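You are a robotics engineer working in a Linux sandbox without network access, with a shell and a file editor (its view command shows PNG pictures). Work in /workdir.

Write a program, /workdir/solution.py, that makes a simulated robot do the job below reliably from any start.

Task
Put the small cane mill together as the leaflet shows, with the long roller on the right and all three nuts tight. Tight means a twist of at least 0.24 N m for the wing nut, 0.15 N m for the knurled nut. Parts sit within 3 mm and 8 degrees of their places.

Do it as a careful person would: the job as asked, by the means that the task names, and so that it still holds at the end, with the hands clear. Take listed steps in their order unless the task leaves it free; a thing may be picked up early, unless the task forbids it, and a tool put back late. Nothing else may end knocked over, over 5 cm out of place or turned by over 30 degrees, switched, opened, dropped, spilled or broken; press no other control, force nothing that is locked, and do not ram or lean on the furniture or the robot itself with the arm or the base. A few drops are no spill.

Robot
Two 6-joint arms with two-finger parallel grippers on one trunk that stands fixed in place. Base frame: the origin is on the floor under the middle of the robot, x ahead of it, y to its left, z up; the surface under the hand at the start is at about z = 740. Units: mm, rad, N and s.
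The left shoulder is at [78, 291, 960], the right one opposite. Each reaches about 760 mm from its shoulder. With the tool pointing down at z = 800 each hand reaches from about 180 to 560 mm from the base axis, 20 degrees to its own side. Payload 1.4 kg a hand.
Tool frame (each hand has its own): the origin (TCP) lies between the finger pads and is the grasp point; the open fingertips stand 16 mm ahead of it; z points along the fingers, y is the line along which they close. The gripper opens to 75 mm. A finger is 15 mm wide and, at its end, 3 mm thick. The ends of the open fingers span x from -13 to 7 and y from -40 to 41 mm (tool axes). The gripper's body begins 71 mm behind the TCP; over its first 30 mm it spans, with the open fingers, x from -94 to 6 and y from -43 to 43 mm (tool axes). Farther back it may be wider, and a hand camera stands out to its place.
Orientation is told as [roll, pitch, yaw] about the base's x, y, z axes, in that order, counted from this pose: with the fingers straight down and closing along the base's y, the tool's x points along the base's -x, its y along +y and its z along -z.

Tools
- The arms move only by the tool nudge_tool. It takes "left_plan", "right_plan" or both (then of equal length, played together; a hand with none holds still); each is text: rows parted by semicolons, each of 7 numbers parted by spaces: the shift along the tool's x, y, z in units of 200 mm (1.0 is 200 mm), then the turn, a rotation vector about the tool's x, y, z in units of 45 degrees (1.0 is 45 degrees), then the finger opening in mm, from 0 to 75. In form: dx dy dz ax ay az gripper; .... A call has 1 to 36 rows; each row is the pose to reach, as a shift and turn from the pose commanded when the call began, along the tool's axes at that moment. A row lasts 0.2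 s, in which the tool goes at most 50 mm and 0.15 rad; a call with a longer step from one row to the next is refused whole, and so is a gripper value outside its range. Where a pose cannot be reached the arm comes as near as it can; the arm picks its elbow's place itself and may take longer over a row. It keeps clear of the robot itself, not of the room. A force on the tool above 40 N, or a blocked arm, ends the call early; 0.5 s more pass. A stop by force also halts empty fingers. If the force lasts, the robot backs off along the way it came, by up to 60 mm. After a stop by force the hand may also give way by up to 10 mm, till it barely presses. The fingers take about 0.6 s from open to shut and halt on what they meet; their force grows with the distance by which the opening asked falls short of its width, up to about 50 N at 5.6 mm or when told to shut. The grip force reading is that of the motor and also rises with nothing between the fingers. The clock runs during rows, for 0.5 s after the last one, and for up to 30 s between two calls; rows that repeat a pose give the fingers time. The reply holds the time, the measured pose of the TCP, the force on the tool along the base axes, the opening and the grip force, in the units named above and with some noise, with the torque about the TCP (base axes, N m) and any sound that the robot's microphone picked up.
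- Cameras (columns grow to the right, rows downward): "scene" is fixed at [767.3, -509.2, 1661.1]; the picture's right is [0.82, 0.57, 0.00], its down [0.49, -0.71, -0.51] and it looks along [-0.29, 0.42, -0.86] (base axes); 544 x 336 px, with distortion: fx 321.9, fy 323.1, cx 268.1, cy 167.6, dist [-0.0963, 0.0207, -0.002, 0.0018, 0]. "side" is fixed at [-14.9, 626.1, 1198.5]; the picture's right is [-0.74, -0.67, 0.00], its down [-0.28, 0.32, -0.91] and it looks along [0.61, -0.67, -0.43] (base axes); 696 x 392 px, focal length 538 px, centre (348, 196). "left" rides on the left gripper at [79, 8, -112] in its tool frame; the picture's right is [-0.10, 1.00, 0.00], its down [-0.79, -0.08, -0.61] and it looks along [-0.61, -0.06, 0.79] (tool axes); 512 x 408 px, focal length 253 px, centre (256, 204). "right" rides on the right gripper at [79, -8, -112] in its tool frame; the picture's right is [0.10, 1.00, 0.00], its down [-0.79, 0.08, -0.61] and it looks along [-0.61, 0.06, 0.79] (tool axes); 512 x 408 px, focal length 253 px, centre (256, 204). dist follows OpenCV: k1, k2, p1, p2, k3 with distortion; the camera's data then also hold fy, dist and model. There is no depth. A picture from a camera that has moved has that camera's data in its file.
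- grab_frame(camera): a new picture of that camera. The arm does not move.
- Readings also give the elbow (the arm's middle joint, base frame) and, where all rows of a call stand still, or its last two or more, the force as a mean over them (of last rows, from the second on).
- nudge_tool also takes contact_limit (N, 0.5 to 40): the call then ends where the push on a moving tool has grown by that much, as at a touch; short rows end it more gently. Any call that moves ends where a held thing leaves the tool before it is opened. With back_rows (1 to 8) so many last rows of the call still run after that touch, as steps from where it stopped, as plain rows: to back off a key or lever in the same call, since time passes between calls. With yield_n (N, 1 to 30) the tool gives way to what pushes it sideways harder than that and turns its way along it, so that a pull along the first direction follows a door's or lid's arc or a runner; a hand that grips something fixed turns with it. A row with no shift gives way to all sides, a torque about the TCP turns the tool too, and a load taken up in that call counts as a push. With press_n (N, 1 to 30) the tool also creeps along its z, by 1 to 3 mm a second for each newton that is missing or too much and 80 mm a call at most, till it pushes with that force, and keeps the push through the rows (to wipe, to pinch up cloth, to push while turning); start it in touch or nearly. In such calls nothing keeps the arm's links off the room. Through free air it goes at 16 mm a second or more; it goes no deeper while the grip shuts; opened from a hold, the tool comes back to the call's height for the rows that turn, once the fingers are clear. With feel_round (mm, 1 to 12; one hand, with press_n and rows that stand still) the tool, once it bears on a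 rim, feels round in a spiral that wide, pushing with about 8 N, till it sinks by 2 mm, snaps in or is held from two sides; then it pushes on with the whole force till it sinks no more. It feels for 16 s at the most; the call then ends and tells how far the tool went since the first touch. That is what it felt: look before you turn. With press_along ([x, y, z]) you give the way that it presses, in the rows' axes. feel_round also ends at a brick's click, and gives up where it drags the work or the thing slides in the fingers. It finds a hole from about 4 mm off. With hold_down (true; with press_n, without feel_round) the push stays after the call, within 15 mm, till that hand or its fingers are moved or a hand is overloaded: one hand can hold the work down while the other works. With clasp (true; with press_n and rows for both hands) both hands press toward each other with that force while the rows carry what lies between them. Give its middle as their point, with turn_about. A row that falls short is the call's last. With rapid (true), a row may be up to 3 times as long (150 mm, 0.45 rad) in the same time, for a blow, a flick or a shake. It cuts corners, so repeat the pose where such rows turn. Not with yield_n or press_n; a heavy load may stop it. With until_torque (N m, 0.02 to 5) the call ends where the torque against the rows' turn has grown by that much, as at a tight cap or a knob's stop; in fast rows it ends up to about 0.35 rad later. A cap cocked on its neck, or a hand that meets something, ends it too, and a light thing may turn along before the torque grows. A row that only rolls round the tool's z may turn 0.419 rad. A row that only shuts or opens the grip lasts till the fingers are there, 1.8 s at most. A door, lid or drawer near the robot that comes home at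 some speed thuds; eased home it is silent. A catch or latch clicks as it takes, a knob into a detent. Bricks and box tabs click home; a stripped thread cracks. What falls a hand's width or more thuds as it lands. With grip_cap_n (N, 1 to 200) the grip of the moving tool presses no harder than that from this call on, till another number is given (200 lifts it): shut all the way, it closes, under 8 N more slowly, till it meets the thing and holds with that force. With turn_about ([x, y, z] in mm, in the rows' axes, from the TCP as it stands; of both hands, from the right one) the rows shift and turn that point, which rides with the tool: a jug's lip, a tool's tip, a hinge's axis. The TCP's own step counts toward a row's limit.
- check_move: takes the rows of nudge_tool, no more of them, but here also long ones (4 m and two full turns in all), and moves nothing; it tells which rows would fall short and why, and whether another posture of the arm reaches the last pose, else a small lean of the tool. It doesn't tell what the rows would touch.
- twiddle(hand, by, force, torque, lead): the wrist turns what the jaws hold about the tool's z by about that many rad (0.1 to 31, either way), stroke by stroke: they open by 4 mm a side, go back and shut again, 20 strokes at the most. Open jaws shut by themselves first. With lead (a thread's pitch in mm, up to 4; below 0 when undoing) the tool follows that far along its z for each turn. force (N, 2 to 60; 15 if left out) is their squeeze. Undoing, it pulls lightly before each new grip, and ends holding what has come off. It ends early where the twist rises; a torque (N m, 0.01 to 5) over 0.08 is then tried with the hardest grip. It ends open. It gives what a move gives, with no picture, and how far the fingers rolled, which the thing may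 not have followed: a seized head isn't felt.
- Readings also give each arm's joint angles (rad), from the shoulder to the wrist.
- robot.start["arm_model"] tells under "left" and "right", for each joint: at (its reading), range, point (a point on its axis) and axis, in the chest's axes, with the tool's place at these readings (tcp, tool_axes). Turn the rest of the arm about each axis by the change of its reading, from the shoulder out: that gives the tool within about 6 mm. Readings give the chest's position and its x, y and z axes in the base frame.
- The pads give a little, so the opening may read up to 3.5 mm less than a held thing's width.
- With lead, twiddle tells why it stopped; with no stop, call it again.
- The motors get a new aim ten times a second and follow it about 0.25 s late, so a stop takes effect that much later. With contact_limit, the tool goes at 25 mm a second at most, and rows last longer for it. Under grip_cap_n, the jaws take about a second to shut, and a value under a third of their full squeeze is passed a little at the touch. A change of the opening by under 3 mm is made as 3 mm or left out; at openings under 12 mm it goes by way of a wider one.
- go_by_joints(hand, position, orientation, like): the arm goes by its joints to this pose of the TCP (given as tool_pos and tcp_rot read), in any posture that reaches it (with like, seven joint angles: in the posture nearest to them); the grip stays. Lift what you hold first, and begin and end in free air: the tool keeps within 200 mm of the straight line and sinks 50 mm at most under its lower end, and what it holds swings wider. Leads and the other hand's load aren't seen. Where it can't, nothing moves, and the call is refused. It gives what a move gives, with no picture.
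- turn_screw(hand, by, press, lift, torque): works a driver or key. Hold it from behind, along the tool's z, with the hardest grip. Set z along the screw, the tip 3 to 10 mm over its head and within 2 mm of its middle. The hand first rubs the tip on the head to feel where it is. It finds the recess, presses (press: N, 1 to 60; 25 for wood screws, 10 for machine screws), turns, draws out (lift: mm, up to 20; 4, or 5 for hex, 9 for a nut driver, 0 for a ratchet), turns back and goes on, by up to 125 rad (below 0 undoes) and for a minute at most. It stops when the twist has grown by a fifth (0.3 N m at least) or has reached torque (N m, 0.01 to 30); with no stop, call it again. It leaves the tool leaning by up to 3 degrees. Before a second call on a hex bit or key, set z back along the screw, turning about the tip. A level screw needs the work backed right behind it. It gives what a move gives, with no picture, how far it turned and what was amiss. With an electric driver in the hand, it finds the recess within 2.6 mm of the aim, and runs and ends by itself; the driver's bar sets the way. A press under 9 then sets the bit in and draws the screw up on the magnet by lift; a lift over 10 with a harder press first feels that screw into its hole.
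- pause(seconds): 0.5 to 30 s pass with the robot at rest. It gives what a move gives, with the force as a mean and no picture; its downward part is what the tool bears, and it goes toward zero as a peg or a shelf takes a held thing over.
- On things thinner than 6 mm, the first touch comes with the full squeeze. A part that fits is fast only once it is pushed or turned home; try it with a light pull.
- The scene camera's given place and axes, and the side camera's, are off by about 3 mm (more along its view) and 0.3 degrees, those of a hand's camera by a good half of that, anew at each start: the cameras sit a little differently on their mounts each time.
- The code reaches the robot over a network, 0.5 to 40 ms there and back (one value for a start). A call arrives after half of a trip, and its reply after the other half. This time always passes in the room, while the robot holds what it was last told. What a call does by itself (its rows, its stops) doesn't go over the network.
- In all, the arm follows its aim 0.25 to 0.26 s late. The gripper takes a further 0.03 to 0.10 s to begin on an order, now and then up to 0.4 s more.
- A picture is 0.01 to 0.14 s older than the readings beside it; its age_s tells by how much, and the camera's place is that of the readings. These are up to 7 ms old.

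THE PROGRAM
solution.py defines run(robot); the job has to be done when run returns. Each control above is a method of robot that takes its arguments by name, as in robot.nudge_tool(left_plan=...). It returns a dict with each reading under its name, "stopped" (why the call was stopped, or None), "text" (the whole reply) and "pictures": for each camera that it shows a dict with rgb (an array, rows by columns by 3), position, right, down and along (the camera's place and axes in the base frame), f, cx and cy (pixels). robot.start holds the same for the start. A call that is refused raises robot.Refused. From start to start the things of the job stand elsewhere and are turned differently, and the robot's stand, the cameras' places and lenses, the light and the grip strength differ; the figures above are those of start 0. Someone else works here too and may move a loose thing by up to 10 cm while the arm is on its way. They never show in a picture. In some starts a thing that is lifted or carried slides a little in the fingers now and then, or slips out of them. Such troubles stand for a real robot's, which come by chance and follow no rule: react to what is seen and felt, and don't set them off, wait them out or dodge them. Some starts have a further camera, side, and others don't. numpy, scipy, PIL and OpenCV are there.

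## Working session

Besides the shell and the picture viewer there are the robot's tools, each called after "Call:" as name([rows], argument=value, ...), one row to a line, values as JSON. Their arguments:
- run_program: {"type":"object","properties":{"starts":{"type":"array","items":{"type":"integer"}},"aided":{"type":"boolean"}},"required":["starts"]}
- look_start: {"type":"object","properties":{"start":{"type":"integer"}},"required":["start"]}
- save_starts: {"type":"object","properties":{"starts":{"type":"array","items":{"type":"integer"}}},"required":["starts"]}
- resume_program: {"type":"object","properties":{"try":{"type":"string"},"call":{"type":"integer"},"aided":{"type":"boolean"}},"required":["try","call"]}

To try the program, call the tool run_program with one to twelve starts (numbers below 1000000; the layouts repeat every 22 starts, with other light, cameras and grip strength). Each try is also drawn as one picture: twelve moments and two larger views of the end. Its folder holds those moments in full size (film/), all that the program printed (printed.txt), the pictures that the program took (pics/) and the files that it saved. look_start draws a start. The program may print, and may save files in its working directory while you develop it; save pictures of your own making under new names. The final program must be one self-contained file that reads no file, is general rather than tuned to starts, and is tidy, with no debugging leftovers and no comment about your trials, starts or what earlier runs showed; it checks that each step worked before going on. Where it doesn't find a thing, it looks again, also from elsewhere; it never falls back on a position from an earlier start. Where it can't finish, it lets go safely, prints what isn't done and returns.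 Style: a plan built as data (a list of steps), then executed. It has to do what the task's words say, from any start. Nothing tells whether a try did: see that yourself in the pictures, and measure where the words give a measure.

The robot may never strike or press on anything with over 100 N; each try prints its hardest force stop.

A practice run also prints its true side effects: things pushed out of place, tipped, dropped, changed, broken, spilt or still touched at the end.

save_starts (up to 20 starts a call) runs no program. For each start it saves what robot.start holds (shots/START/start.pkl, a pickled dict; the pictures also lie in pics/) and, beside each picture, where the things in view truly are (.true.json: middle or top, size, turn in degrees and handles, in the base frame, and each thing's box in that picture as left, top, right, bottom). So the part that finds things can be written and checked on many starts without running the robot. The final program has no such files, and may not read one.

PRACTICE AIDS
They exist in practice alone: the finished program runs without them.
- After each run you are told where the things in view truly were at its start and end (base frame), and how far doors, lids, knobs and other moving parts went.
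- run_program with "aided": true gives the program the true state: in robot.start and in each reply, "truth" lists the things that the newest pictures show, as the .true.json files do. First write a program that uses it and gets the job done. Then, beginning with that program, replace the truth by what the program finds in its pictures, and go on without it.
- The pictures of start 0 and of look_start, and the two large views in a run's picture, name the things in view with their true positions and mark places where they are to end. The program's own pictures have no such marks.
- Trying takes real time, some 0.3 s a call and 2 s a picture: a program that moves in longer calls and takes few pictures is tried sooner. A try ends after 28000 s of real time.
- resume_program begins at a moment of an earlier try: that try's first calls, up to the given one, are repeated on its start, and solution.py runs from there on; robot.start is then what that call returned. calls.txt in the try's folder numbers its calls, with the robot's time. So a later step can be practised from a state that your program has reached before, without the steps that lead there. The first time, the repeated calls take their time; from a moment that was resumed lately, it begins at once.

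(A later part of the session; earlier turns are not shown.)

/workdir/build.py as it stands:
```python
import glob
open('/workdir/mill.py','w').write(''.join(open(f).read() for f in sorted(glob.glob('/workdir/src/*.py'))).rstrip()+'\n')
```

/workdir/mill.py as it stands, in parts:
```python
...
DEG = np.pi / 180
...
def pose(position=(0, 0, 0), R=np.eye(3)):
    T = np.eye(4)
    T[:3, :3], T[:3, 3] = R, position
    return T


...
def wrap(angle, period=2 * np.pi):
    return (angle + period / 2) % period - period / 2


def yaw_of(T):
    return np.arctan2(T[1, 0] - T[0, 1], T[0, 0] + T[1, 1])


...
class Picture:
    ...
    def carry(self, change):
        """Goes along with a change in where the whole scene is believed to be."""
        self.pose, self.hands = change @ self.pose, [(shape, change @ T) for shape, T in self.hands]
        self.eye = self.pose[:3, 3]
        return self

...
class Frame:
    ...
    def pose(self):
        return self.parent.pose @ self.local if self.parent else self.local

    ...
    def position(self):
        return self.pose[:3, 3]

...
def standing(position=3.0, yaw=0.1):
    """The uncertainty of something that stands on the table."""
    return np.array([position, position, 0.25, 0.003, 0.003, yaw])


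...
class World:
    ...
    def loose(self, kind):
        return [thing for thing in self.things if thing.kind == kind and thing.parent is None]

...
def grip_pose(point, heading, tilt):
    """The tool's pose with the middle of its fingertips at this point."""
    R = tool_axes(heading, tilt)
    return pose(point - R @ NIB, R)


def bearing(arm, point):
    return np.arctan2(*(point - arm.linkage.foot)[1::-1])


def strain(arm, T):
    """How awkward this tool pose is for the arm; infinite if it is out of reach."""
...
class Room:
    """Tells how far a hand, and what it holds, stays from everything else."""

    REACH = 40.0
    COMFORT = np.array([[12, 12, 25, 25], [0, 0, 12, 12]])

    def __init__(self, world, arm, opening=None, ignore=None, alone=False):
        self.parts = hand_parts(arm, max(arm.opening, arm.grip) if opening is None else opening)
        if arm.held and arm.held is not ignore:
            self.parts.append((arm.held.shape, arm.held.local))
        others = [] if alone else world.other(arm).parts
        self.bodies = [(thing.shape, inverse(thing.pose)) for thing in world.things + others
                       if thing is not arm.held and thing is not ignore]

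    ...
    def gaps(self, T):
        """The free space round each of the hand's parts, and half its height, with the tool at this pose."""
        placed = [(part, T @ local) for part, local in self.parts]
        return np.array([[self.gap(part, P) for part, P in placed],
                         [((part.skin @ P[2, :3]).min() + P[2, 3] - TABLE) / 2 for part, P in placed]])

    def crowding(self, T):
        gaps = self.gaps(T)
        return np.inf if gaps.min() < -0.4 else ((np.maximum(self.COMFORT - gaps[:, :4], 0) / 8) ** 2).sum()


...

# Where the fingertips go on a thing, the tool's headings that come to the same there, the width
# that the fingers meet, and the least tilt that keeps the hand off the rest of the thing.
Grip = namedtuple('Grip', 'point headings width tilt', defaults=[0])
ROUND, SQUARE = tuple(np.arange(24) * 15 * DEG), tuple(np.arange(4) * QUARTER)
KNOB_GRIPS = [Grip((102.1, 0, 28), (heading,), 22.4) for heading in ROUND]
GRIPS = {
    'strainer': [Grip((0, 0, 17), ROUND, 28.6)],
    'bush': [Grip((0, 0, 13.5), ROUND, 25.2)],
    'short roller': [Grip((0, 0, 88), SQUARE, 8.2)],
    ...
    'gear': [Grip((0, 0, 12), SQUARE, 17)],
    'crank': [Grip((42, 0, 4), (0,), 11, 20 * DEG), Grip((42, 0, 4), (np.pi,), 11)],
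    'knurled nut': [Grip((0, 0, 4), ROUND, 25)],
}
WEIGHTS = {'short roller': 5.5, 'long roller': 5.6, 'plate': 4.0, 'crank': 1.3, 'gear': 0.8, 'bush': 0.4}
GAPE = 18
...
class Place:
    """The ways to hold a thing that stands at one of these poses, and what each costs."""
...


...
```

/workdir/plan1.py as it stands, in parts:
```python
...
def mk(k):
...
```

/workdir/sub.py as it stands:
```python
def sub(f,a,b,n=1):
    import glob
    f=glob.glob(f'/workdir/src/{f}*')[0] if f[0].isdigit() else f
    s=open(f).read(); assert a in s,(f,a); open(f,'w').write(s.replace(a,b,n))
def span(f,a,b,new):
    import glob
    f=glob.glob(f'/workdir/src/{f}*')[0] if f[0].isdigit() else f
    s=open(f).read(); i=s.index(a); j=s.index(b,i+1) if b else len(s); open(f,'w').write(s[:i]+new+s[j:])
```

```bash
                      for arm in world.arms for width in {grip.width for grip in grips}}
        self.options, self.chosen, self.pose = {}, {}, poses[0]
        for arm, grip, S in itertools.product(world.arms, grips, poses):
            point = apply(S, grip.point)
            headings = [yaw_of(S) + turn for turn in grip.headings if np.cos(yaw_of(S) + turn - bearing(arm, point)) > -0.2]
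            for heading, tilt in itertools.product(headings, np.arange(grip.tilt, 71 * DEG, 5 * DEG)):
                T = grip_pose(point, heading, tilt)
                cost = care * max(strain(arm, T), strain(arm, shifted(T, 40 * UP)))
                if cost < np.inf:
                    self.options.setdefault(Hold(arm, grip, tilt), []).append((cost, T))

    def least(self, hold):
        return min(cost for cost, _ in self.options[hold])

    def best(self, hold):
        """The cost, with the room round the hand counted in, and the tool's pose."""
        if hold not in self.chosen:
            self.chosen[hold] = cheapest(self.options[hold], self.rooms[hold.arm, hold.grip.width].crowding)
        return self.chosen[hold]


def plan_carry(start, end):
    """The best way to carry a thing from one place to another; the tool's pose is in the thing's axes."""
    def extra(hold):
        return sum(place.best(hold)[0] - place.least(hold) for place in (start, end))

    cost, hold = cheapest([(((hold.tilt - 0.4) / 0.4) ** 2 + start.least(hold) + end.least(hold), hold)
                           for hold in start.options if hold in end.options], extra)
    if hold is None:
        return Carry(np.inf, None, None, None, None)
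    tool = inverse(start.pose) @ start.best(hold)[1]
    return Carry(cost, hold.arm, hold.grip, tool, end.best(hold)[1] @ inverse(tool))


def free_spots(world, thing):
    """Poses on the table with room round the thing, the handiest first."""
    room = Room(world, world.left, ignore=thing, alone=True)
    spots = [flat_pose(x, y, TABLE, yaw) @ flat_pose(-thing.shape.centre[0])
             for x in range(340, 560, 50) for y in range(-420, 421, 60) for yaw in yaws(thing.kind, 30 * DEG)]

    def remoteness(T):
        middle = apply(T, thing.shape.centre)
        reach = min(np.linalg.norm((middle - arm.linkage.foot)[:2]) for arm in world.arms)
        return abs(reach - 390) + 0.3 * np.linalg.norm(middle - thing.position)

    return (T for T in sorted(spots, key=remoteness) if room.gap(thing.shape, T) > 30)


def plan_relay(world, thing, end, bound):
    """The first leg of a carry by way of the table, if both legs together cost less than the bound."""
    grips = GRIPS[thing.kind] + KNOB_GRIPS * (thing.kind == 'crank')
    start, best = Place(world, thing, [upright(thing.pose)], grips), None
    for count, T in enumerate(free_spots(world, thing)):
        if best and bound < 4 + count / 6:
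            break
        onward = plan_carry(Place(world, thing, [T], GRIPS[thing.kind]), end).cost
        leg = onward < bound and plan_carry(start, Place(world, thing, [T], grips))
        if leg and leg.cost + onward < bound:
            best, bound = leg, leg.cost + onward
    return best


Sweep = namedtuple('Sweep', 'arm first last tilt')
NUT_GAPE = {'wing nut': 54, 'knurled nut': 44}


def nut_hold(nut, heading, tilt, drop=0):
    return grip_pose(nut.position + (7 - drop) * UP, heading, tilt)


def plan_sweep(world, nut, arms):
    """The arm, tilt and run of headings with which a nut is best turned."""
    options = []
    for arm, tilt in itertools.product(arms, np.array([26, 32, 38, 46, 54]) * DEG):
        room = Room(world, arm, NUT_GAPE[nut.kind], nut, alone=not world.steadying)
        room.bodies = [body for body in room.bodies]
        headings = bearing(arm, nut.position) + np.arange(60, -61, -5) * DEG
        tools = [nut_hold(nut, heading, tilt) for heading in headings]
        free = [strain(arm, T) < 4 and (room.gaps(T)[0] > [2, 2, 12, 12]).all() for T in tools]
        for usable, run in itertools.groupby(zip(free, headings), lambda pair: pair[0]):
            run = [heading for _, heading in run]
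            if usable and len(run) > 6:
                options.append((run[0] - run[-1] - 1.5 * abs(tilt - 32 * DEG), Sweep(arm, run[0], run[-1], tilt)))
    if not options:
        raise Trouble(f'no hand can turn the {nut.kind}')
    return max(options, key=lambda option: option[0])[1]


EOF
sed -i '/room.bodies = \[body for body in room.bodies\]/d' src/75_grips.py
cat > src/80_handling.py <<'EOF'
# ---------------------------------------------------------------------------------- handling

VIEWS = [
    [(470, -90), (430, -330), (620, -300), (470, 90), (430, 300), (620, 220)],
    [(330, -150), (600, -60), (600, -460), (380, -460), (330, 130), (640, 60), (570, 380), (350, 400)],
]


def survey(world, rounds, done):
    """Looks over the table, one round of points after another, until that has done what was wanted."""
    for points in rounds:
        views = []
        for x, y in points:
            arm = world.arms[int(y < 0)]
            park(world, world.other(arm))
            if overlook(world, arm, np.array([x, y, TABLE])):
                picture = world.shoot(arm)
                if world.things or world.find_mill(picture):
                    views.append((picture, world.mill.pose))
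        if views:
            world.search([picture.carry(world.mill.pose @ inverse(then)) for picture, then in views])
        if done():
            return True
    return False


def find(world, kind):
    """Looks for a lost thing, first where it was last and then all over the table."""
    def found():
        return bool(world.loose(kind))

    places = [thing.position[:2] for thing in world.lost if thing.kind == kind and thing.position.any()]
    near = [[place + step for step in steps] for place in places for steps in ([(0, 0)], [(-70, 0), (50, -80), (50, 80)])]
    if not found() and not survey(world, near + VIEWS, found):
        raise Trouble(f'the {kind} is nowhere to be seen')


def tool_on(thing, carry, rise=0):
    """The tool's pose for a grip on a standing thing, or so much above that."""
    level = upright(thing.pose)
    return shifted(level @ carry.tool, apply(thing.pose, carry.grip.point) - apply(level, carry.grip.point) + rise * UP)


def clearance(thing, point):
    """How far the fingertips must rise from this point of a thing to be well above it."""
    skin = thing.shape.skin
    return skin[np.linalg.norm((skin - point)[:, :2], axis=1) < 30, 2].max() - point[2] + 16


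def confirm(world, arm, thing, settled=True):
    if not world.look(arm, thing, settled) and not world.look(arm, thing, False):
        if thing.parent is None:
            world.lose(thing)
        raise Trouble(f'the {thing.kind} is not where it was')


def inspect(world, thing, carry):
    """Takes a close look at a thing from well above."""
    park(world, world.other(carry.arm))
    carry.arm.grip = 75
    travel(world, carry.arm, tool_on(thing, carry, clearance(thing, carry.grip.point) + 30))
    confirm(world, carry.arm, thing, False)


def grasp(world, thing, carry):
    arm, grip = carry.arm, carry.grip
    park(world, world.other(arm))
    arm.grip = grip.width + GAPE + 4
    travel(world, arm, tool_on(thing, carry, clearance(thing, grip.point)))
    confirm(world, arm, thing)
    arm.glide(tool_on(thing, carry, 12))
    for tolerance in (1.3, 1.6, 2, 2.5, 3):
        arm.ease(tool_on(thing, carry))
        confirm(world, arm, thing)
        if np.linalg.norm(apply(arm.pose, NIB) - apply(thing.pose, grip.point)) < tolerance:
            break
    arm.set_grip(0)
    if abs(arm.opening - grip.width) > 3.5:
        raise Trouble(f'the fingers shut to {arm.opening:.0f} mm on the {thing.kind}')


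def take(world, thing, carry):
    arm = carry.arm
    grasp(world, thing, carry)
    world.look(arm, thing)
    arm.held, arm.width, arm.origin = thing, arm.opening, upright(thing.pose)
    thing.hand_to(arm, [0.1] * 3 + [0.004] * 3)
    arm.bear(WEIGHTS.get(thing.kind, 0.1))
    arm.lift(35)
    check_held(world, arm, False)


def check_held(world, arm, settled=True):
    if arm.opening < arm.width / 2:
        raise Trouble(f'the {arm.held.kind} has slipped out of the fingers')
    if not world.look(arm, arm.held, settled) and not world.look(arm, arm.held, False):
        raise Trouble(f'the {arm.held.kind} does not show in the fingers')


def let_go(world, arm, parent, T, sigmas):
    """Opens the fingers on a thing that now stands at this pose, and rises clear of it."""
    thing = arm.held
    point = apply(inverse(thing.local), NIB)
    arm.bear(0)
    arm.relax()
    arm.set_grip(arm.width + GAPE)
    arm.held = None
    world.admit(thing, parent, T, sigmas)
    arm.lift(clearance(thing, point) + 4)


def set_down(world, arm, T):
    """Stands the held thing at this pose in the room; a roller goes back into its hole."""
    thing = arm.held
    rim = 14 * ('roller' in thing.kind)

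    def tool(rise):
        return shifted(T, rise * UP) @ inverse(thing.local)

    travel(world, arm, tool(rim + 25))
    check_held(world, arm, False)
    for _ in range(1 + 2 * bool(rim)):
        arm.ease(tool(rim + 5))
    arm.dip(thing.position[2] - T[2, 3] + 4, thing.position)
    let_go(world, arm, None, flat_pose(*thing.position[:2], T[2, 3], yaw_of(thing.pose)), standing())
    confirm(world, arm, thing)


def fetch(world, kind, goals):
    """Takes up a thing of this kind in a grip that suits one of the goals on the mill; returns the hand and that goal."""
    def places(thing):
        return (Place(world, thing, [upright(thing.pose)], GRIPS[kind]),
                Place(world, thing, [world.mill.pose @ goal for goal in goals], GRIPS[kind], care=2))

    def first_sight(thing):
        carry = plan_carry(*places(thing))
        if not carry.arm:
            start = Place(world, thing, [upright(thing.pose)], GRIPS[kind] + KNOB_GRIPS * (kind == 'crank'))
            carry = plan_carry(start, start)._replace(cost=1e3)
        return carry, thing

    find(world, kind)
    carry, thing = min(map(first_sight, world.loose(kind)), key=lambda option: option[0].cost if option[0].arm else np.inf)
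    if not carry.arm:
        raise Trouble(f'no hand reaches the {kind}')
    inspect(world, thing, carry)
    for relays_left in (2, 1, 0):
        start, end = places(thing)
        carry = plan_carry(start, end)
        leg = relays_left and carry.cost > 12 and 'roller' not in kind and plan_relay(world, thing, end, carry.cost - 6)
        if not leg:
            break
        take(world, thing, leg)
        set_down(world, leg.arm, upright(leg.goal))
    if not carry.arm:
        raise Trouble(f'no hand can carry the {kind} to its place')
    goal = inverse(world.mill.pose) @ carry.goal
    take(world, thing, carry)
    return carry.arm, flat_pose(*goals[0][:3, 3], yaw_of(goal))


EOF
cat > src/85_fitting.py <<'EOF'
# ----------------------------------------------------------------------------------- fitting

# Where a part goes, in the mill's axes: its place, the height at which it first meets what takes
# it, the force that pushes it home, its yaw (None for any), and the seat whose square it sits on.
Seat = namedtuple('Seat', 'kind place rim push yaw shaft', defaults=[8, None, None])
SEATED = 1.6


class Insertion:
    """Brings a held thing down into its seat, with the other hand's camera watching from the side."""

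    def __init__(self, world, arm, seat, goal):
        self.world, self.arm, self.seat, self.goal = world, arm, seat, goal
        self.thing, self.watcher = arm.held, None

    def target(self, height):
        return self.world.mill.pose @ shifted(self.goal, (height - self.goal[2, 3]) * UP)

    def tool(self, height):
        return self.target(height) @ inverse(self.thing.local)

    def height(self):
        return self.world.on_mill(self.thing)[2, 3]

    def look(self, settled=True):
        check_held(self.world, self.arm, settled)
        if self.watcher:
            self.world.look(self.watcher, self.thing)

    def approach(self):
        world, arm, rim = self.world, self.arm, self.seat.rim
        travel(world, arm, self.tool(rim + 26))
        check_held(world, arm, False)
        arm.ease(self.tool(rim + 10))
        if watch(world, world.other(arm), self.target(rim)[:3, 3], rim + 10 - self.goal[2, 3]):
            self.watcher = world.other(arm)
        self.look()

    def miss(self):
        """By how much the thing would miss its entry if the shoulder alone lowered it."""
        off = self.thing.position - self.target(self.seat.rim)[:3, 3]
        return np.linalg.norm(off - off[2] * self.arm.swoop(self.thing.position)[0])

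    def aim(self):
        """Comes down again and again until the arm happens to rest right over the entry."""
        for tolerance in np.linspace(0.55, 1.3, 12):
            self.arm.ease(shifted(self.tool(self.seat.rim), 4 * self.arm.swoop(self.thing.position)[0]))
            if self.miss() < tolerance + 0.2:
                self.look()
                if self.miss() < tolerance:
                    return

    def wiggle(self):
        """Presses lightly and works the thing to and fro."""
        centre = self.target(self.height())[:3, 3]
        square = self.seat.shaft is not None
        poses = [shifted(swung(self.tool(self.height()), centre, square * 0.16 * np.sin(angle / 3)),
                         2.2 * np.sin(angle / 6) * rot_z(angle)[0]) for angle in np.linspace(0, 6 * np.pi, 31)]
        self.arm.drag(poses, 4)

    def sinks_to(self, height):
        """Goes straight down, with a wiggle where it catches; tells whether it got there."""
        start = self.height()
        self.arm.drag([self.tool(each) for each in np.linspace(start, height - 1.5, int(abs(start - height) / 3) + 3)])
        if self.height() > height + 3:
            self.wiggle()
        return self.height() < height + 3

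    def enters(self):
        """Tells whether the thing went in as far as it goes without a push."""
        rim, bottom = self.seat.rim, self.goal[2, 3]
        self.arm.dip(max(2, self.height() - rim + 6), self.thing.position)
        if self.seat.push > 10:
            self.look()
            return np.linalg.norm((self.world.on_mill(self.thing) - self.goal)[:2, 3]) < 1.5
        return all(map(self.sinks_to, np.linspace(rim, bottom, int((rim - bottom) / 13) + 2)[1:]))

    def seated(self):
        T = self.world.on_mill(self.thing)
        return T[2, 3] < self.goal[2, 3] + SEATED and np.linalg.norm((T - self.goal)[:2, 3]) < 3 and lean_of(T) < 6 * DEG

    def goes_home(self):
        for force in (self.seat.push, 1.25 * self.seat.push):
            self.arm.press(force, self.thing.position)
            self.look(False)
            if self.seated():
                return True
        return False

    def run(self):
        self.approach()
        for _ in range(4):
            self.aim()
            if self.enters() and self.goes_home():
                return
            self.arm.relax()
            self.arm.lift(self.seat.rim + 12 - self.height())
            self.look(False)
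        raise Trouble(f'the {self.thing.kind} does not go in')


def goals_for(world, seat):
    """The poses on the mill at which a part would sit right."""
    if seat.yaw is None:
        return [flat_pose(*seat.place, yaw) for yaw in yaws(seat.kind, 15 * DEG)]
    turn = wrap(yaw_of(world.on_mill(world.fitted[seat.shaft])) - seat.yaw, QUARTER) if seat.shaft else 0
    return [flat_pose(*seat.place, seat.yaw + turn)]


def fit_part(world, seat):
    arm, goal = fetch(world, seat.kind, goals_for(world, seat))
    thing, insertion = arm.held, Insertion(world, arm, seat, goal)
    insertion.run()
    for other in world.fitted.values():
        world.belief.loosen(other.slot, [0.2, 0.2, 0.1, 0.004, 0.004, 0.03 * (other.kind != 'plate')])
    droop = 0.1 if seat.kind == 'crank' else 0.015
    let_go(world, arm, world.mill, goal, [0.5, 0.5, 0.8, 0.015, droop, 0.03])
    if not any(world.look(each, thing) for each in (arm, world.other(arm), arm)):
        world.lose(thing)
        raise Trouble(f'the {seat.kind} does not show in its seat')
    world.fitted[seat] = thing


EOF
cat > src/90_nuts.py <<'EOF'
# -------------------------------------------------------------------------------------- nuts

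PITCH = 1.25
SNUG = 0.42


class Spanner:
    """Turns a nut with the fingers, stroke by stroke."""

    def __init__(self, world, nut):
        self.world, self.nut = world, nut
        arms = [arm for arm in world.arms if arm is not world.steadying]
        self.arm, self.first, self.last, self.tilt = plan_sweep(world, nut, arms)
        self.gape = NUT_GAPE[nut.kind]

    def hold(self, heading, rise=0):
        return grip_pose(self.nut.position + (7 + rise) * UP, heading, self.tilt)

    def look(self):
        self.world.belief.loosen(self.nut.slot, [0.1, 0.1, 0.6, 0.003, 0.003, 0])
        confirm(self.world, self.arm, self.nut, False)

    def come(self):
        """Brings the open fingers round the nut."""
        park(self.world, self.world.other(self.arm))
        self.arm.grip = self.gape
        travel(self.world, self.arm, self.hold(self.first, 34))
        self.look()
        self.arm.glide(self.hold(self.first, 12))
        self.arm.ease(self.hold(self.first))

    def back(self):
        """Opens the fingers and turns them back round the nut."""
        arm, heading = self.arm, heading_of(self.arm.pose)
        arm.move([arm.slack()] * 2, [0, self.gape])
        arm.follow([arm.posture(self.hold(each)) for each in np.linspace(heading, self.first, int(abs(self.first - heading) / 0.13) + 2)])

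    def shut(self):
        self.arm.set_grip(0)
        if self.arm.opening < 11:
            raise Trouble(f'the fingers missed the {self.nut.kind}')

    def turn(self, start, angles, **options):
        """Turns the nut from one angle to another, counted from this pose of the tool; tells whether it was stopped."""
        before, centre = heading_of(self.arm.pose), self.nut.position
        steps = np.linspace(*angles, int(abs(angles[1] - angles[0]) / 0.13) + 2)
        stop = self.arm.drag([swung(start, centre, angle) for angle in steps], 2.5, **options)
        turned = wrap(heading_of(self.arm.pose) - before)
        self.nut.local = self.nut.local @ flat_pose(z=PITCH * turned / (2 * np.pi), yaw=turned)
        return bool(stop)

    def runs_free(self):
        """One quick stroke; tells whether the nut still turned easily."""
        start = self.arm.pose
        return not self.turn(start, (0, self.last - heading_of(start)), until_torque=0.3) and self.arm.moment[2] < SNUG

    def draws_up(self, torque):
        """Turns on in small steps to the end of the stroke; tells whether the torque was reached."""
        start = self.arm.pose
        angles = np.arange(0, self.last - heading_of(start), -7 * DEG)
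        for step in zip(angles, angles[1:]):
            self.turn(start, step)
            if self.arm.moment[2] > torque:
                return True
        return False

    def leave(self):
        self.arm.relax()
        self.arm.set_grip(self.gape)
        self.look()
        self.arm.lift(36)


def tighten(world, seat, bottom, torque):
    """Runs a nut down its thread to the bottom height and draws it up until the wrist reads this torque."""
    nut = world.fitted[seat]
    spanner, snug = Spanner(world, nut), False
    spanner.come()
    for stroke in range(int(25 / (spanner.first - spanner.last)) * 4):
        if stroke % 5 == 0:
            spanner.look()
            spanner.arm.ease(spanner.hold(spanner.first))
        spanner.shut()
        if snug or not spanner.runs_free():
            if spanner.draws_up(torque):
                break
            snug = not snug or spanner.arm.moment[2] > SNUG
        spanner.back()
    else:
        raise Trouble(f'the {nut.kind} does not get tight')
    spanner.leave()
    if world.on_mill(nut)[2, 3] > bottom + SEATED:
        raise Trouble(f'the {nut.kind} is stuck above its seat')


def hold_crank(world, seat, nut_seat):
    """One hand takes the crank by its knob and holds it level, out of the way of the hand that turns the nut."""
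    crank, nut = world.fitted[seat], world.fitted[nut_seat]
    sweep = plan_sweep(world, nut, world.arms)
    arm = world.other(sweep.arm)
    place = Place(world, crank, [upright(crank.pose)], KNOB_GRIPS)
    place.options = {hold: options for hold, options in place.options.items() if hold.arm is arm}
    for room, share in itertools.product(place.rooms.values(), (0.2, 0.5, 0.8)):
        heading = sweep.first + share * (sweep.last - sweep.first)
        room.reserve(sweep.arm, NUT_GAPE[nut.kind], nut_hold(nut, heading, sweep.tilt))
    carry = plan_carry(place, place)
    if not carry.arm:
        raise Trouble('no hand can hold the crank')
    world.belief.loosen(crank.slot, [0.5, 0.5, 0.5, 0.02, 0.03, 0.1])
    grasp(world, crank, carry)
    world.steadying = arm
    world.admit(crank, world.mill, flat_pose(*seat.place[:2], seat.place[2] + 1, yaw_of(world.on_mill(crank))),
                [1, 1, 1, 0.03, 0.03, 0.03])
    arm.glide(tool_on(crank, carry), 3)


def free_crank(world):
    arm, world.steadying = world.steadying, None
    arm.relax()
    arm.set_grip(KNOB_GRIPS[0].width + GAPE)
    arm.lift(48)
    park(world, arm)


def turn_crank(world, seat, nut_seat, yaw):
    """Turns the crank to this yaw by its nut, clockwise only, so that the nut stays tight."""
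    crank, spanner = world.fitted[seat], Spanner(world, world.fitted[nut_seat])
    spanner.come()
    for _ in range(3):
        world.belief.loosen(crank.slot, [0.5, 0.5, 0.5, 0.02, 0.02, 0.1])
        confirm(world, spanner.arm, crank)
        angle = wrap(yaw - yaw_of(world.on_mill(crank)))
        if angle > -4 * DEG:
            break
        spanner.shut()
        before = heading_of(spanner.arm.pose)
        spanner.turn(spanner.arm.pose, (0, max(angle, spanner.last - before)))
        crank.local = crank.local @ flat_pose(yaw=wrap(heading_of(spanner.arm.pose) - before))
    spanner.leave()


EOF
cat > src/95_plan.py <<'EOF'
# -------------------------------------------------------------------------------------- plan

def take_stock(world):
    for arm in world.arms:
        arm.jump(arm.posture(parking(arm)))
    survey(world, VIEWS + VIEWS[:1], lambda: not world.lost)
    if not world.things:
        raise Trouble('the mill is nowhere to be seen')


def clear_hands(world):
    for arm in world.arms:
        park(world, arm)


def recover(world):
    """After a trouble: puts back what is still held, and takes the working hands up."""
    for arm in world.arms:
        if arm is world.steadying or np.linalg.norm(arm.position - parking(arm)[:3, 3]) < 40:
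            continue
        if arm.held and arm.opening < arm.width / 2:
            world.lose(arm.held)
            arm.held = None
            arm.bear(0)
        arm.relax()
        if not arm.held:
            arm.set_grip(arm.opening + GAPE)
        if arm.position[2] < TABLE + 230:
            arm.lift(45)
        if arm.held:
            set_down(world, arm, arm.origin)


STRAINER = Seat('strainer', (-60, 0, 39.6), 48.2)
LEFT_BUSH = Seat('bush', (0, 24, 40.8), 51.3, 30)
RIGHT_BUSH = Seat('bush', (0, -24, 40.8), 51.3, 30)
SHORT_ROLLER = Seat('short roller', (0, 24, 47), 61, yaw=-30 * DEG)
LONG_ROLLER = Seat('long roller', (0, -24, 47), 61, yaw=45 * DEG)
PLATE = Seat('plate', (0, 0, 118.2), 174, yaw=QUARTER)
LEFT_WING_NUT = Seat('wing nut', (0, 85.1, 136), 142.7, 5)
RIGHT_WING_NUT = Seat('wing nut', (0, -85.1, 136), 142.7, 5)
LEFT_GEAR = Seat('gear', (0, 24, 129.8), 149, yaw=SHORT_ROLLER.yaw, shaft=SHORT_ROLLER)
RIGHT_GEAR = Seat('gear', (0, -24, 129.8), 174, yaw=LONG_ROLLER.yaw, shaft=LONG_ROLLER)
CRANK = Seat('crank', (0, -24, 148.4), 174, yaw=LONG_ROLLER.yaw, shaft=LONG_ROLLER)
KNURLED_NUT = Seat('knurled nut', (0, -24, 168.6), 174, 5)

# The torques are wrist readings, which include about 0.17 N m of the joints' own friction.
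Step = namedtuple('Step', 'name action details', defaults=[()])
PLAN = [
    Step('find the mill and its parts', take_stock),
    Step('put the strainer into the spout', fit_part, [STRAINER]),
    Step('press in the left bush', fit_part, [LEFT_BUSH]),
    Step('press in the right bush', fit_part, [RIGHT_BUSH]),
    Step('stand the short roller on the left', fit_part, [SHORT_ROLLER]),
    Step('stand the long roller on the right', fit_part, [LONG_ROLLER]),
    Step('lay the bridge plate on', fit_part, [PLATE]),
    Step('put the left wing nut on', fit_part, [LEFT_WING_NUT]),
    Step('tighten the left wing nut', tighten, [LEFT_WING_NUT, 128.7, 0.8]),
    Step('put the right wing nut on', fit_part, [RIGHT_WING_NUT]),
    Step('tighten the right wing nut', tighten, [RIGHT_WING_NUT, 128.7, 0.8]),
    Step('put the left gear on', fit_part, [LEFT_GEAR]),
    Step('put the right gear on', fit_part, [RIGHT_GEAR]),
    Step('put the crank on', fit_part, [CRANK]),
    Step('put the knurled nut on', fit_part, [KNURLED_NUT]),
    Step('hold the crank', hold_crank, [CRANK, KNURLED_NUT]),
    Step('tighten the knurled nut', tighten, [KNURLED_NUT, 162.8, 0.58]),
    Step('let go of the crank', free_crank),
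    Step('turn the crank as the leaflet shows it', turn_crank, [CRANK, KNURLED_NUT, 15 * DEG]),
    Step('take the hands away', clear_hands),
]
ATTEMPTS = 5


def attempt(world, action, *details):
    """Tells whether the action went through."""
    try:
        action(world, *details)
        return True
    except (Trouble, world.robot.Refused) as trouble:
        print(f'  {trouble}')
        return False


def carry_out(world, step):
    for _ in range(ATTEMPTS):
        if attempt(world, step.action, *step.details):
            return True
        if not any(attempt(world, recover) for _ in range(2)):
            break
    return False


def give_up(world):
    if world.steadying:
        attempt(world, free_crank)
    attempt(world, recover)
    attempt(world, clear_hands)


def run(robot):
    world = World(robot, [step.details[0].kind for step in PLAN if step.action is fit_part])
    for number, step in enumerate(PLAN):
        print(step.name)
        if not carry_out(world, step):
            give_up(world)
            print('Not done: ' + '; '.join(step.name for step in PLAN[number:]))
            return
    print('The mill is put together.')
EOF
python3 - <<'EOF'
import sys; sys.path.insert(0,'/workdir')
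from sub import *
sub('50',"        self.held, self.weight = None, 0.0\n","        self.held, self.width, self.origin, self.weight = None, 0.0, None, 0.0\n")
sub('75','''def nut_hold(nut, heading, tilt, drop=0):
    return grip_pose(nut.position + (7 - drop) * UP, heading, tilt)''','''def nut_hold(nut, heading, tilt):
    return grip_pose(nut.position + 7 * UP, heading, tilt)''')
sub('90',"return grip_pose(self.nut.position + (7 + rise) * UP, heading, self.tilt)","return shifted(nut_hold(self.nut, heading, self.tilt), rise * UP)")
EOF
cat > plan1.py <<'EOF'
from dev import *
M=pickle.load(open('mills.pkl','rb'))
def ht(T): return round(heading_of(T)/DEG),round(np.arccos(-T[2,2])/DEG)
def mk(k):
    w=World(Fake(pickle.load(open(f'shots/{k}/start.pkl','rb'))),[])
    w.admit(w.mill,None,M[k%22],[0]*6)
    for n,T in truth_of(k): w.admit(getattr(w,n) if n in('rest','block') else Thing(w.belief,n),None,T,standing())
    return w,w.mill
if __name__=='__main__':
  for k in [int(a) for a in sys.argv[1:]] or range(22):
    w,m=mk(k); out=[]; t0=time.time()
    for st in PLAN:
        if st.action is tighten:
            nut=w.fitted[st.details[0]]
            for z in (0,1):
                try: s=plan_sweep(w,nut,[a for a in w.arms if a is not w.steadying]); out.append('%s %d..%d/%d'%(s.arm.side[0],s.first/DEG,s.last/DEG,s.tilt/DEG))
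                except Trouble: out.append('XX')
                nut.local[2,3]=st.details[1]
        if st.action is hold_crank:
            def g(w,t,c): 
                T=tool_on(t,c); c.arm.q=c.arm.aim=c.arm.posture(T); out.append('hold %s %.0f %s'%(c.arm.side[0],c.cost,ht(T))); c.arm.glide=lambda *a:0
            mill.grasp=g
            try: hold_crank(w,*st.details)
            except Trouble: out.append('holdXX')
        if st.action is not fit_part: continue
        seat=st.details[0]; kind=seat.kind; goals=goals_for(w,seat)
        def pl(t): return Place(w,t,[upright(t.pose)],GRIPS[kind]),Place(w,t,[m.pose@g for g in goals],GRIPS[kind],2)
        c,t=min(((plan_carry(*pl(t)),t) for t in w.loose(kind)),key=lambda x:x[0].cost); s=''
        if c.cost>12 and 'roller' not in kind:
            t1=time.time(); leg=plan_relay(w,t,pl(t)[1],c.cost-6); s='(%.0f>%s %.0fs)'%(c.cost,leg and '%s%.0f'%(leg.arm.side[0],leg.cost),time.time()-t1)
            if leg: t.put(None,upright(leg.goal),[0]*6); c=plan_carry(*pl(t))
        out.append(kind[:2]+s+(':X' if not c.arm else ':%s%.0f %d,%d/%d'%(c.arm.side[0],c.cost,ht(t.pose@c.tool)[0],*ht(c.goal@c.tool))))
        t.put(m,goals[0],[0]*6); w.fitted[seat]=t
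    print(k,'%.0fs'%(time.time()-t0),'|'.join(out),flush=True)
EOF
python3 build.py && (timeout 280 python3 plan1.py 0 2 5 6 & timeout 280 python3 plan1.py 9 11 17 19; wait)
```

```text
9 3s st:l1 -6,-44/30|bu:l2 -30,1/40|bu:l1 -53,-44/40|sh:l1 22,-29/45|lo:l5 -68,-44/60|pl:l7 -73,-89/55|wi:l0 -46,-29/35|l 31..-88/38|l 31..-88/32|wi:r0 9,16/30|r 79..-40/32|r 79..-40/32|ge:r2 7,61/40|ge:r1 6,46/35|cr(inf>r0 0s):r1 -60,46/40|kn:r0 1,31/35|hold l 4 (-59, 65)|r 85..-14/46|r 85..-14/46
0 3s st:l1 -9,-43/30|bu:r1 39,62/30|bu:l1 5,-43/40|sh:l1 -14,-28/40|lo:l1 -14,-43/45|pl:l6 -51,-88/50|wi:l1 -23,-28/35|l 30..-89/32|l 30..-89/32|wi:r0 30,17/25|r 78..-41/32|r 78..-41/32|ge:r1 0,62/35|ge:r1 -7,47/30|cr(inf>r0 0s):r1 30,47/40|kn:r0 12,47/35|hold l 4 (-73, 65)|r 85..-34/32|r 85..-34/32
2 3s st:l1 -1,-45/30|bu:r1 -37,45/35|bu:l1 -22,-45/40|sh:l1 3,-30/40|lo:l1 3,-45/45|pl:r7 83,90/45|wi:r1 7,30/40|l 30..-89/38|l 30..-89/38|wi:r1 -55,15/25|r 78..-41/32|r 78..-41/32|ge:r1 -1,60/35|ge:r11 -10,45/30|cr(inf>r0 0s):r1 0,45/40|kn:r0 -7,45/35|hold l 4 (-60, 70)|r 85..-34/32|r 85..-34/32
11 5s st:l1 -8,-45/30|bu:r2 33,45/45|bu:l1 -12,-45/40|sh:l1 26,-30/45|lo:l4 -64,-45/60|pl:l9 -80,-90/55|wi:l1 -40,-30/35|l 32..-87/38|l 32..-87/38|wi:r0 1,15/30|r 80..-39/32|r 80..-39/32|ge:r2 2,60/40|ge(13>None 2s):r13 13,45/30|cr(inf>r0 0s):r2 0,45/45|kn:r0 1,30/35|hold l 4 (-60, 65)|r 86..-13/46|r 86..-13/46
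5 6s st:l1 3,-45/30|bu:l2 -17,0/45|bu:l2 -73,-45/40|sh:l1 13,-30/40|lo:l2 13,-45/50|pl:r4 73,90/50|wi:r1 -16,30/40|l 31..-88/38|l 31..-88/38|wi:r0 -25,15/25|r 79..-40/32|r 79..-40/32|ge:r2 -7,60/40|ge(inf>None 3s):X|cr(inf>r0 0s):r1 0,45/40|kn:r0 3,30/35|hold l 4 (-60, 65)|r 85..-14/46|r 85..-14/46
17 6s st:l1 -5,-46/25|bu:r2 29,29/40|bu:l1 -25,-46/40|sh:l1 -18,-31/45|lo:l1 -18,-46/45|pl:l7 -52,-91/55|wi:l0 -55,-31/35|l 30..-89/32|l 30..-89/32|wi:r0 42,14/25|r 79..-40/32|r 79..-40/32|ge:r1 -28,59/35|ge(inf>None 2s):X|cr(inf>r0 0s):r1 0,44/40|kn:r0 -8,44/35|hold l 4 (-61, 70)|r 85..-34/32|r 85..-34/32
6 4s st:l2 -25,-45/40|bu:r1 -1,60/30|bu:r1 -40,-45/35|sh:l2 -4,-30/50|lo:l3 -4,-45/60|pl:r6 85,90/45|wi:r0 21,30/30|r 87..-32/32|r 87..-32/32|wi:r0 -41,15/25|r 68..-51/32|r 68..-51/32|ge:r0 15,60/30|ge:r2 -1,45/40|cr(inf>r0 0s):r1 0,45/35|kn:r0 -13,45/30|hold l 6 (-60, 70)|r 75..-34/32|r 75..-39/32
19 7s st:l1 -11,-35/20|bu:l1 -17,-5/35|bu:l3 -90,-35/45|sh:l1 1,-50/45|lo:l4 1,-65/45|pl(inf>l0 0s):r1 90,70/35|wi:l1 -1,-20/40|l 34..-85/32|l 34..-85/32|wi:r0 20,25/30|r 86..-33/32|r 86..-33/32|ge:r1 -3,40/35|ge(inf>None 2s):X|cr(inf>r0 0s):r1 0,25/40|kn:r0 -7,25/30|hold l 7 (-80, 70)|r 90..-29/32|r 90..-29/32
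```

```bash
cd /workdir && cat > t5.py <<'EOF'
from plan1 import *
for k in range(22):
    w,m=mk(k); a=w.right
    t=max(w.loose('gear'),key=lambda t:np.linalg.norm((t.position-a.linkage.foot)[:2]))
    s=Place(w,t,[t.pose],GRIPS['gear']); c=plan_carry(s,s)
    s2=Place(w,t,[t.pose],[Grip((0,0,3),tuple(np.arange(12)*30*DEG),53)]); c2=plan_carry(s2,s2)
    print(k,'mill',m.position[:2],'%.0f'%(yaw_of(m.pose)/DEG),t.position[:2],'d %.0f'%np.linalg.norm((t.position-a.linkage.foot)[:2]),'yaw-bearing %.0f'%(wrap(yaw_of(t.pose)-bearing(a,t.position),QUARTER)/DEG),'%.1f'%c.cost,c.arm and ht(t.pose@c.tool),'| %.1f'%c2.cost,c2.arm and ht(t.pose@c2.tool))
for tilt in range(35,71,5):
    a=w.right
    d=max(d for d in range(500,800,2) if strain(a,grip_pose(np.array([60+d,-300,752.]),0,tilt*DEG))<np.inf)
    w.things=[]; print(tilt,d,Room(w,a,35,alone=True).gaps(grip_pose(np.array([60+d,-300,752.]),0,tilt*DEG))[1]*2)
EOF
python3 t5.py
```

```text
0 mill [531.01 -52.96] 2 [ 620. -220.] d 566 yaw-bearing -8 0.1 (0, 30) | 0.1 (0, 30)
1 mill [535.6  -50.44] 0 [ 625. -230.] d 569 yaw-bearing 21 0.3 (28, 35) | 0.1 (-2, 30)
2 mill [532.36 -53.85] -0 [ 627. -189.] d 578 yaw-bearing -21 10.2 (-10, 30) | 0.6 (20, 30)
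3 mill [529.61 -47.44] -1 [ 618. -325.] d 559 yaw-bearing -14 0.1 (-17, 30) | 0.1 (-17, 30)
4 mill [532.89 -51.83] 0 [ 707. -191.] d 656 yaw-bearing -2 7.7 (8, 45) | 12.4 (8, 40)
5 mill [538.85 -46.14] -0 [ 643. -114.] d 612 yaw-bearing -5 inf None | 11.3 (43, 35)
6 mill [ 535.11 -140.89] -0 [ 660. -454.] d 619 yaw-bearing 13 2.2 (-1, 40) | 3.3 (-1, 40)
7 mill [536.69 -57.98] -0 [ 641. -182.] d 593 yaw-bearing 19 0.6 (30, 40) | 0.8 (30, 35)
8 mill [535.87 -49.31] -1 [ 679. -143.] d 639 yaw-bearing 20 5.9 (34, 40) | 7.2 (34, 40)
9 mill [536.75 -44.81] 1 [ 654. -356.] d 597 yaw-bearing 11 0.6 (6, 40) | 0.5 (6, 35)
10 mill [528.78 -56.24] 0 [ 642. -208.] d 589 yaw-bearing 22 0.5 (31, 35) | 0.3 (1, 35)
11 mill [542.96 -39.05] -0 [ 643. -142.] d 604 yaw-bearing -2 9.1 (13, 35) | 4.8 (43, 35)
12 mill [533.83 -57.19] 1 [ 652. -118.] d 619 yaw-bearing 44 10.4 (61, 45) | 8.9 (31, 35)
13 mill [531.54 -46.52] 0 [ 690. -216.] d 636 yaw-bearing -15 2.3 (-7, 45) | 3.8 (-7, 40)
14 mill [528.39 -56.55] -3 [ 636. -341.] d 577 yaw-bearing 3 0.3 (-1, 35) | 0.4 (-1, 30)
15 mill [537.05 -58.84] 1 [ 641. -240.] d 584 yaw-bearing 1 0.3 (7, 35) | 0.6 (7, 35)
16 mill [537.52 -40.82] 1 [ 653. -337.] d 594 yaw-bearing 28 0.6 (24, 40) | 0.6 (24, 40)
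17 mill [526.78 -50.87] -1 [ 668. -141.] d 628 yaw-bearing -17 inf None | 3.6 (28, 40)
18 mill [531.19 -57.  ] 0 [ 668. -198.] d 616 yaw-bearing 14 0.9 (24, 40) | 1.2 (24, 40)
19 mill [510.15 -13.07] -20 [ 685. -111.] d 653 yaw-bearing -35 inf None | 13.2 (42, 45)
20 mill [525.64 -43.7 ] 1 [ 667. -105.] d 638 yaw-bearing 16 5.2 (34, 40) | 6.0 (34, 40)
21 mill [534.24 -54.53] 1 [ 660. -213.] d 606 yaw-bearing -12 1.1 (-4, 40) | 1.7 (-4, 40)
35 636 [ 9.59  9.59 81.7  53.96]
40 658 [ 9.3   9.3  76.59 39.91]
45 676 [ 9.03  9.03 71.   25.65]
50 694 [ 8.78  8.78 64.95 11.28]
55 710 [ 8.56  8.56 58.5  -3.08]
60 726 [  8.36   8.36  51.7  -17.33]
65 738 [  8.19   8.19  44.6  -31.36]
70 746 [  8.05   8.05  37.25 -45.05]
```

```bash
cd /workdir && python3 - <<'EOF'
from sub import *
sub('70',"    COMFORT = np.array([[12, 12, 25, 25], [0, 0, 12, 12]])\n","    LEAST = np.array([[-0.4, -0.4, 8, 8], [-0.3, -0.3, 4, 4]])\n    COMFORT = np.array([[12, 12, 28, 28], [0, 0, 14, 14]])\n")
sub('70',"""        gaps = self.gaps(T)
        return np.inf if gaps.min() < -0.4 else ((np.maximum(self.COMFORT - gaps[:, :4], 0) / 8) ** 2).sum()""","""        gaps = self.gaps(T)[:, :4]
        return np.inf if (gaps < self.LEAST).any() else ((np.maximum(self.COMFORT - gaps, 0) / 7) ** 2).sum()""")
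sub('75','''# Where the fingertips go on a thing, the tool's headings that come to the same there, the width
# that the fingers meet, and the least tilt that keeps the hand off the rest of the thing.
Grip = namedtuple('Grip', 'point headings width tilt', defaults=[0])''','''# Where the fingertips go on a thing, the tool's headings that come to the same there, the width that
# the fingers meet and how far that may vary, and the least tilt that keeps the hand off the rest of it.
Grip = namedtuple('Grip', 'point headings width leeway tilt', defaults=[3.5, 0])''')
sub('75',"KNOB_GRIPS = [Grip((102.1, 0, 28), (heading,), 22.4) for heading in ROUND]\n","")
sub('75',"(0,), 11, 20 * DEG)","(0,), 11, tilt=20 * DEG)")
sub('75',"WEIGHTS = {","""KNOB_GRIPS = [Grip((102.1, 0, 28), (heading,), 22.4) for heading in ROUND]
# These will do for moving a thing on the table, but are not exact enough for fitting it.
ROUGH_GRIPS = {'crank': KNOB_GRIPS, 'gear': [Grip((0, 0, 12), ROUND, 21, 7)]}
WEIGHTS = {""")
sub('75',"GRIPS[thing.kind] + KNOB_GRIPS * (thing.kind == 'crank')","GRIPS[thing.kind] + ROUGH_GRIPS.get(thing.kind, [])")
sub('80',"GRIPS[kind] + KNOB_GRIPS * (kind == 'crank')","GRIPS[kind] + ROUGH_GRIPS.get(kind, [])")
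sub('80',"abs(arm.opening - grip.width) > 3.5","abs(arm.opening - grip.width) > grip.leeway")
sub('80',"""standing())
    confirm(world, arm, thing)""","""standing())
    confirm(world, arm, thing, False)""")
sub('80',"carry.cost > 12 and 'roller' not in kind and plan_relay(world, thing, end, carry.cost - 6)","carry.cost > 8 and 'roller' not in kind and plan_relay(world, thing, end, carry.cost - 4)")
sub('plan1.py',"c.cost>12","c.cost>8"); sub('plan1.py',"c.cost-6","c.cost-4")
sub('plan1.py',"        if st.action is tighten:","        if st.action is tighten and FULL:"); sub('plan1.py',"def mk(k):","FULL=os.environ.get('FULL')\ndef mk(k):")
sub('plan1.py',"        out.append(kind[:2]+s+","        if FULL or s or c.cost>3: out.append(kind[:2]+s+")
EOF
python3 build.py && (timeout 280 python3 plan1.py 0 1 2 3 4 5 6 7 8 9 10 & timeout 280 python3 plan1.py 11 12 13 14 15 16 17 18 19 20 21; wait) | sort -n
```

```text
0 2s pl:l7 -51,-88/50|cr(inf>r0 0s):r1 30,47/40|hold l 4 (-73, 65)
1 2s pl:r5 56,90/45|cr(inf>r0 0s):r1 0,45/40|hold l 4 (-60, 70)
2 4s pl(9>None 1s):r9 83,90/45|ge(inf>r2 0s):r1 -30,45/30|cr(inf>r0 0s):r1 0,45/40|hold l 4 (-60, 70)
3 2s lo:l3 12,-46/50|pl:r5 100,89/40|cr(inf>r0 0s):r1 0,44/40|hold l 4 (-61, 70)
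4 2s lo:l4 -60,-45/60|pl:r4 65,90/45|ge:r7 8,45/45|cr(inf>r0 0s):r1 0,45/40|hold l 4 (-60, 70)
5 4s pl:r5 73,90/50|ge(inf>r4 1s):r1 -15,45/35|cr(inf>r0 0s):r1 0,45/40|hold l 4 (-60, 70)
6 3s lo:l4 -4,-45/55|pl(9>l0 0s):r4 0,90/40|ge:r3 -1,45/40|cr(inf>r0 0s):r1 0,45/35|hold l 8 (-60, 70)
7 2s pl:r7 74,90/40|ge:r4 30,45/40|cr:r4 -92,45/35|hold l 4 (-60, 70)
8 2s lo:l4 -56,-46/55|pl:r4 68,89/45|ge:r4 34,44/40|cr(inf>r0 0s):r1 0,44/40|hold l 4 (-61, 70)
9 3s lo:l5 -68,-44/60|pl(8>None 1s):l8 -73,-89/50|cr(inf>r0 0s):r2 -60,46/40|hold l 4 (-59, 70)
10 2s pl:r4 95,90/45|cr(inf>r0 0s):r1 0,45/40|hold l 4 (-60, 70)
11 3s lo:l4 -64,-45/60|pl(12>l0 0s):r8 60,90/45|ge(inf>r3 0s):r1 -30,45/35|cr(inf>r0 0s):r2 0,45/40|hold l 4 (-60, 70)
12 15s pl:r6 71,91/45|ge(9>None 13s):r9 61,46/45|cr(inf>r1 0s):r1 90,46/40|hold l 4 (-59, 70)
13 2s pl:r5 88,90/45|ge:r3 -7,45/40|hold l 4 (-60, 70)
14 2s pl(13>l0 0s):r3 30,87/45|cr(inf>r0 0s):r1 0,42/40|hold l 5 (-63, 70)
15 3s pl(12>l0 0s):r6 60,91/45|cr(inf>r0 0s):r1 0,46/40|hold l 4 (-59, 70)
16 3s pl(8>None 1s):l8 -98,-89/50|cr(inf>r0 0s):r2 -60,46/40|hold l 4 (-59, 70)
17 3s pl:l8 -52,-91/50|ge(inf>r2 0s):r1 -15,44/30|cr(inf>r0 0s):r1 0,44/40|hold l 4 (-61, 70)
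18 3s pl:r5 108,90/45|cr(inf>r0 0s):r1 0,45/40|hold l 4 (-60, 70)
19 5s bu:l5 -90,-35/45|lo:l6 1,-65/45|pl(inf>l0 0s):r2 90,70/40|ge(inf>r3 0s):r1 60,25/30|cr(inf>r0 0s):r1 0,25/40|hold l 9 (-80, 70)
20 13s lo:l4 20,-44/50|pl:l6 -75,-89/50|ge(10>None 11s):r10 34,46/40|cr(inf>r0 0s):r1 0,46/40|hold l 4 (-74, 65)
21 3s pl(9>l0 0s):r5 30,91/45|cr(inf>r0 0s):r1 0,46/40|hold l 4 (-59, 70)
```

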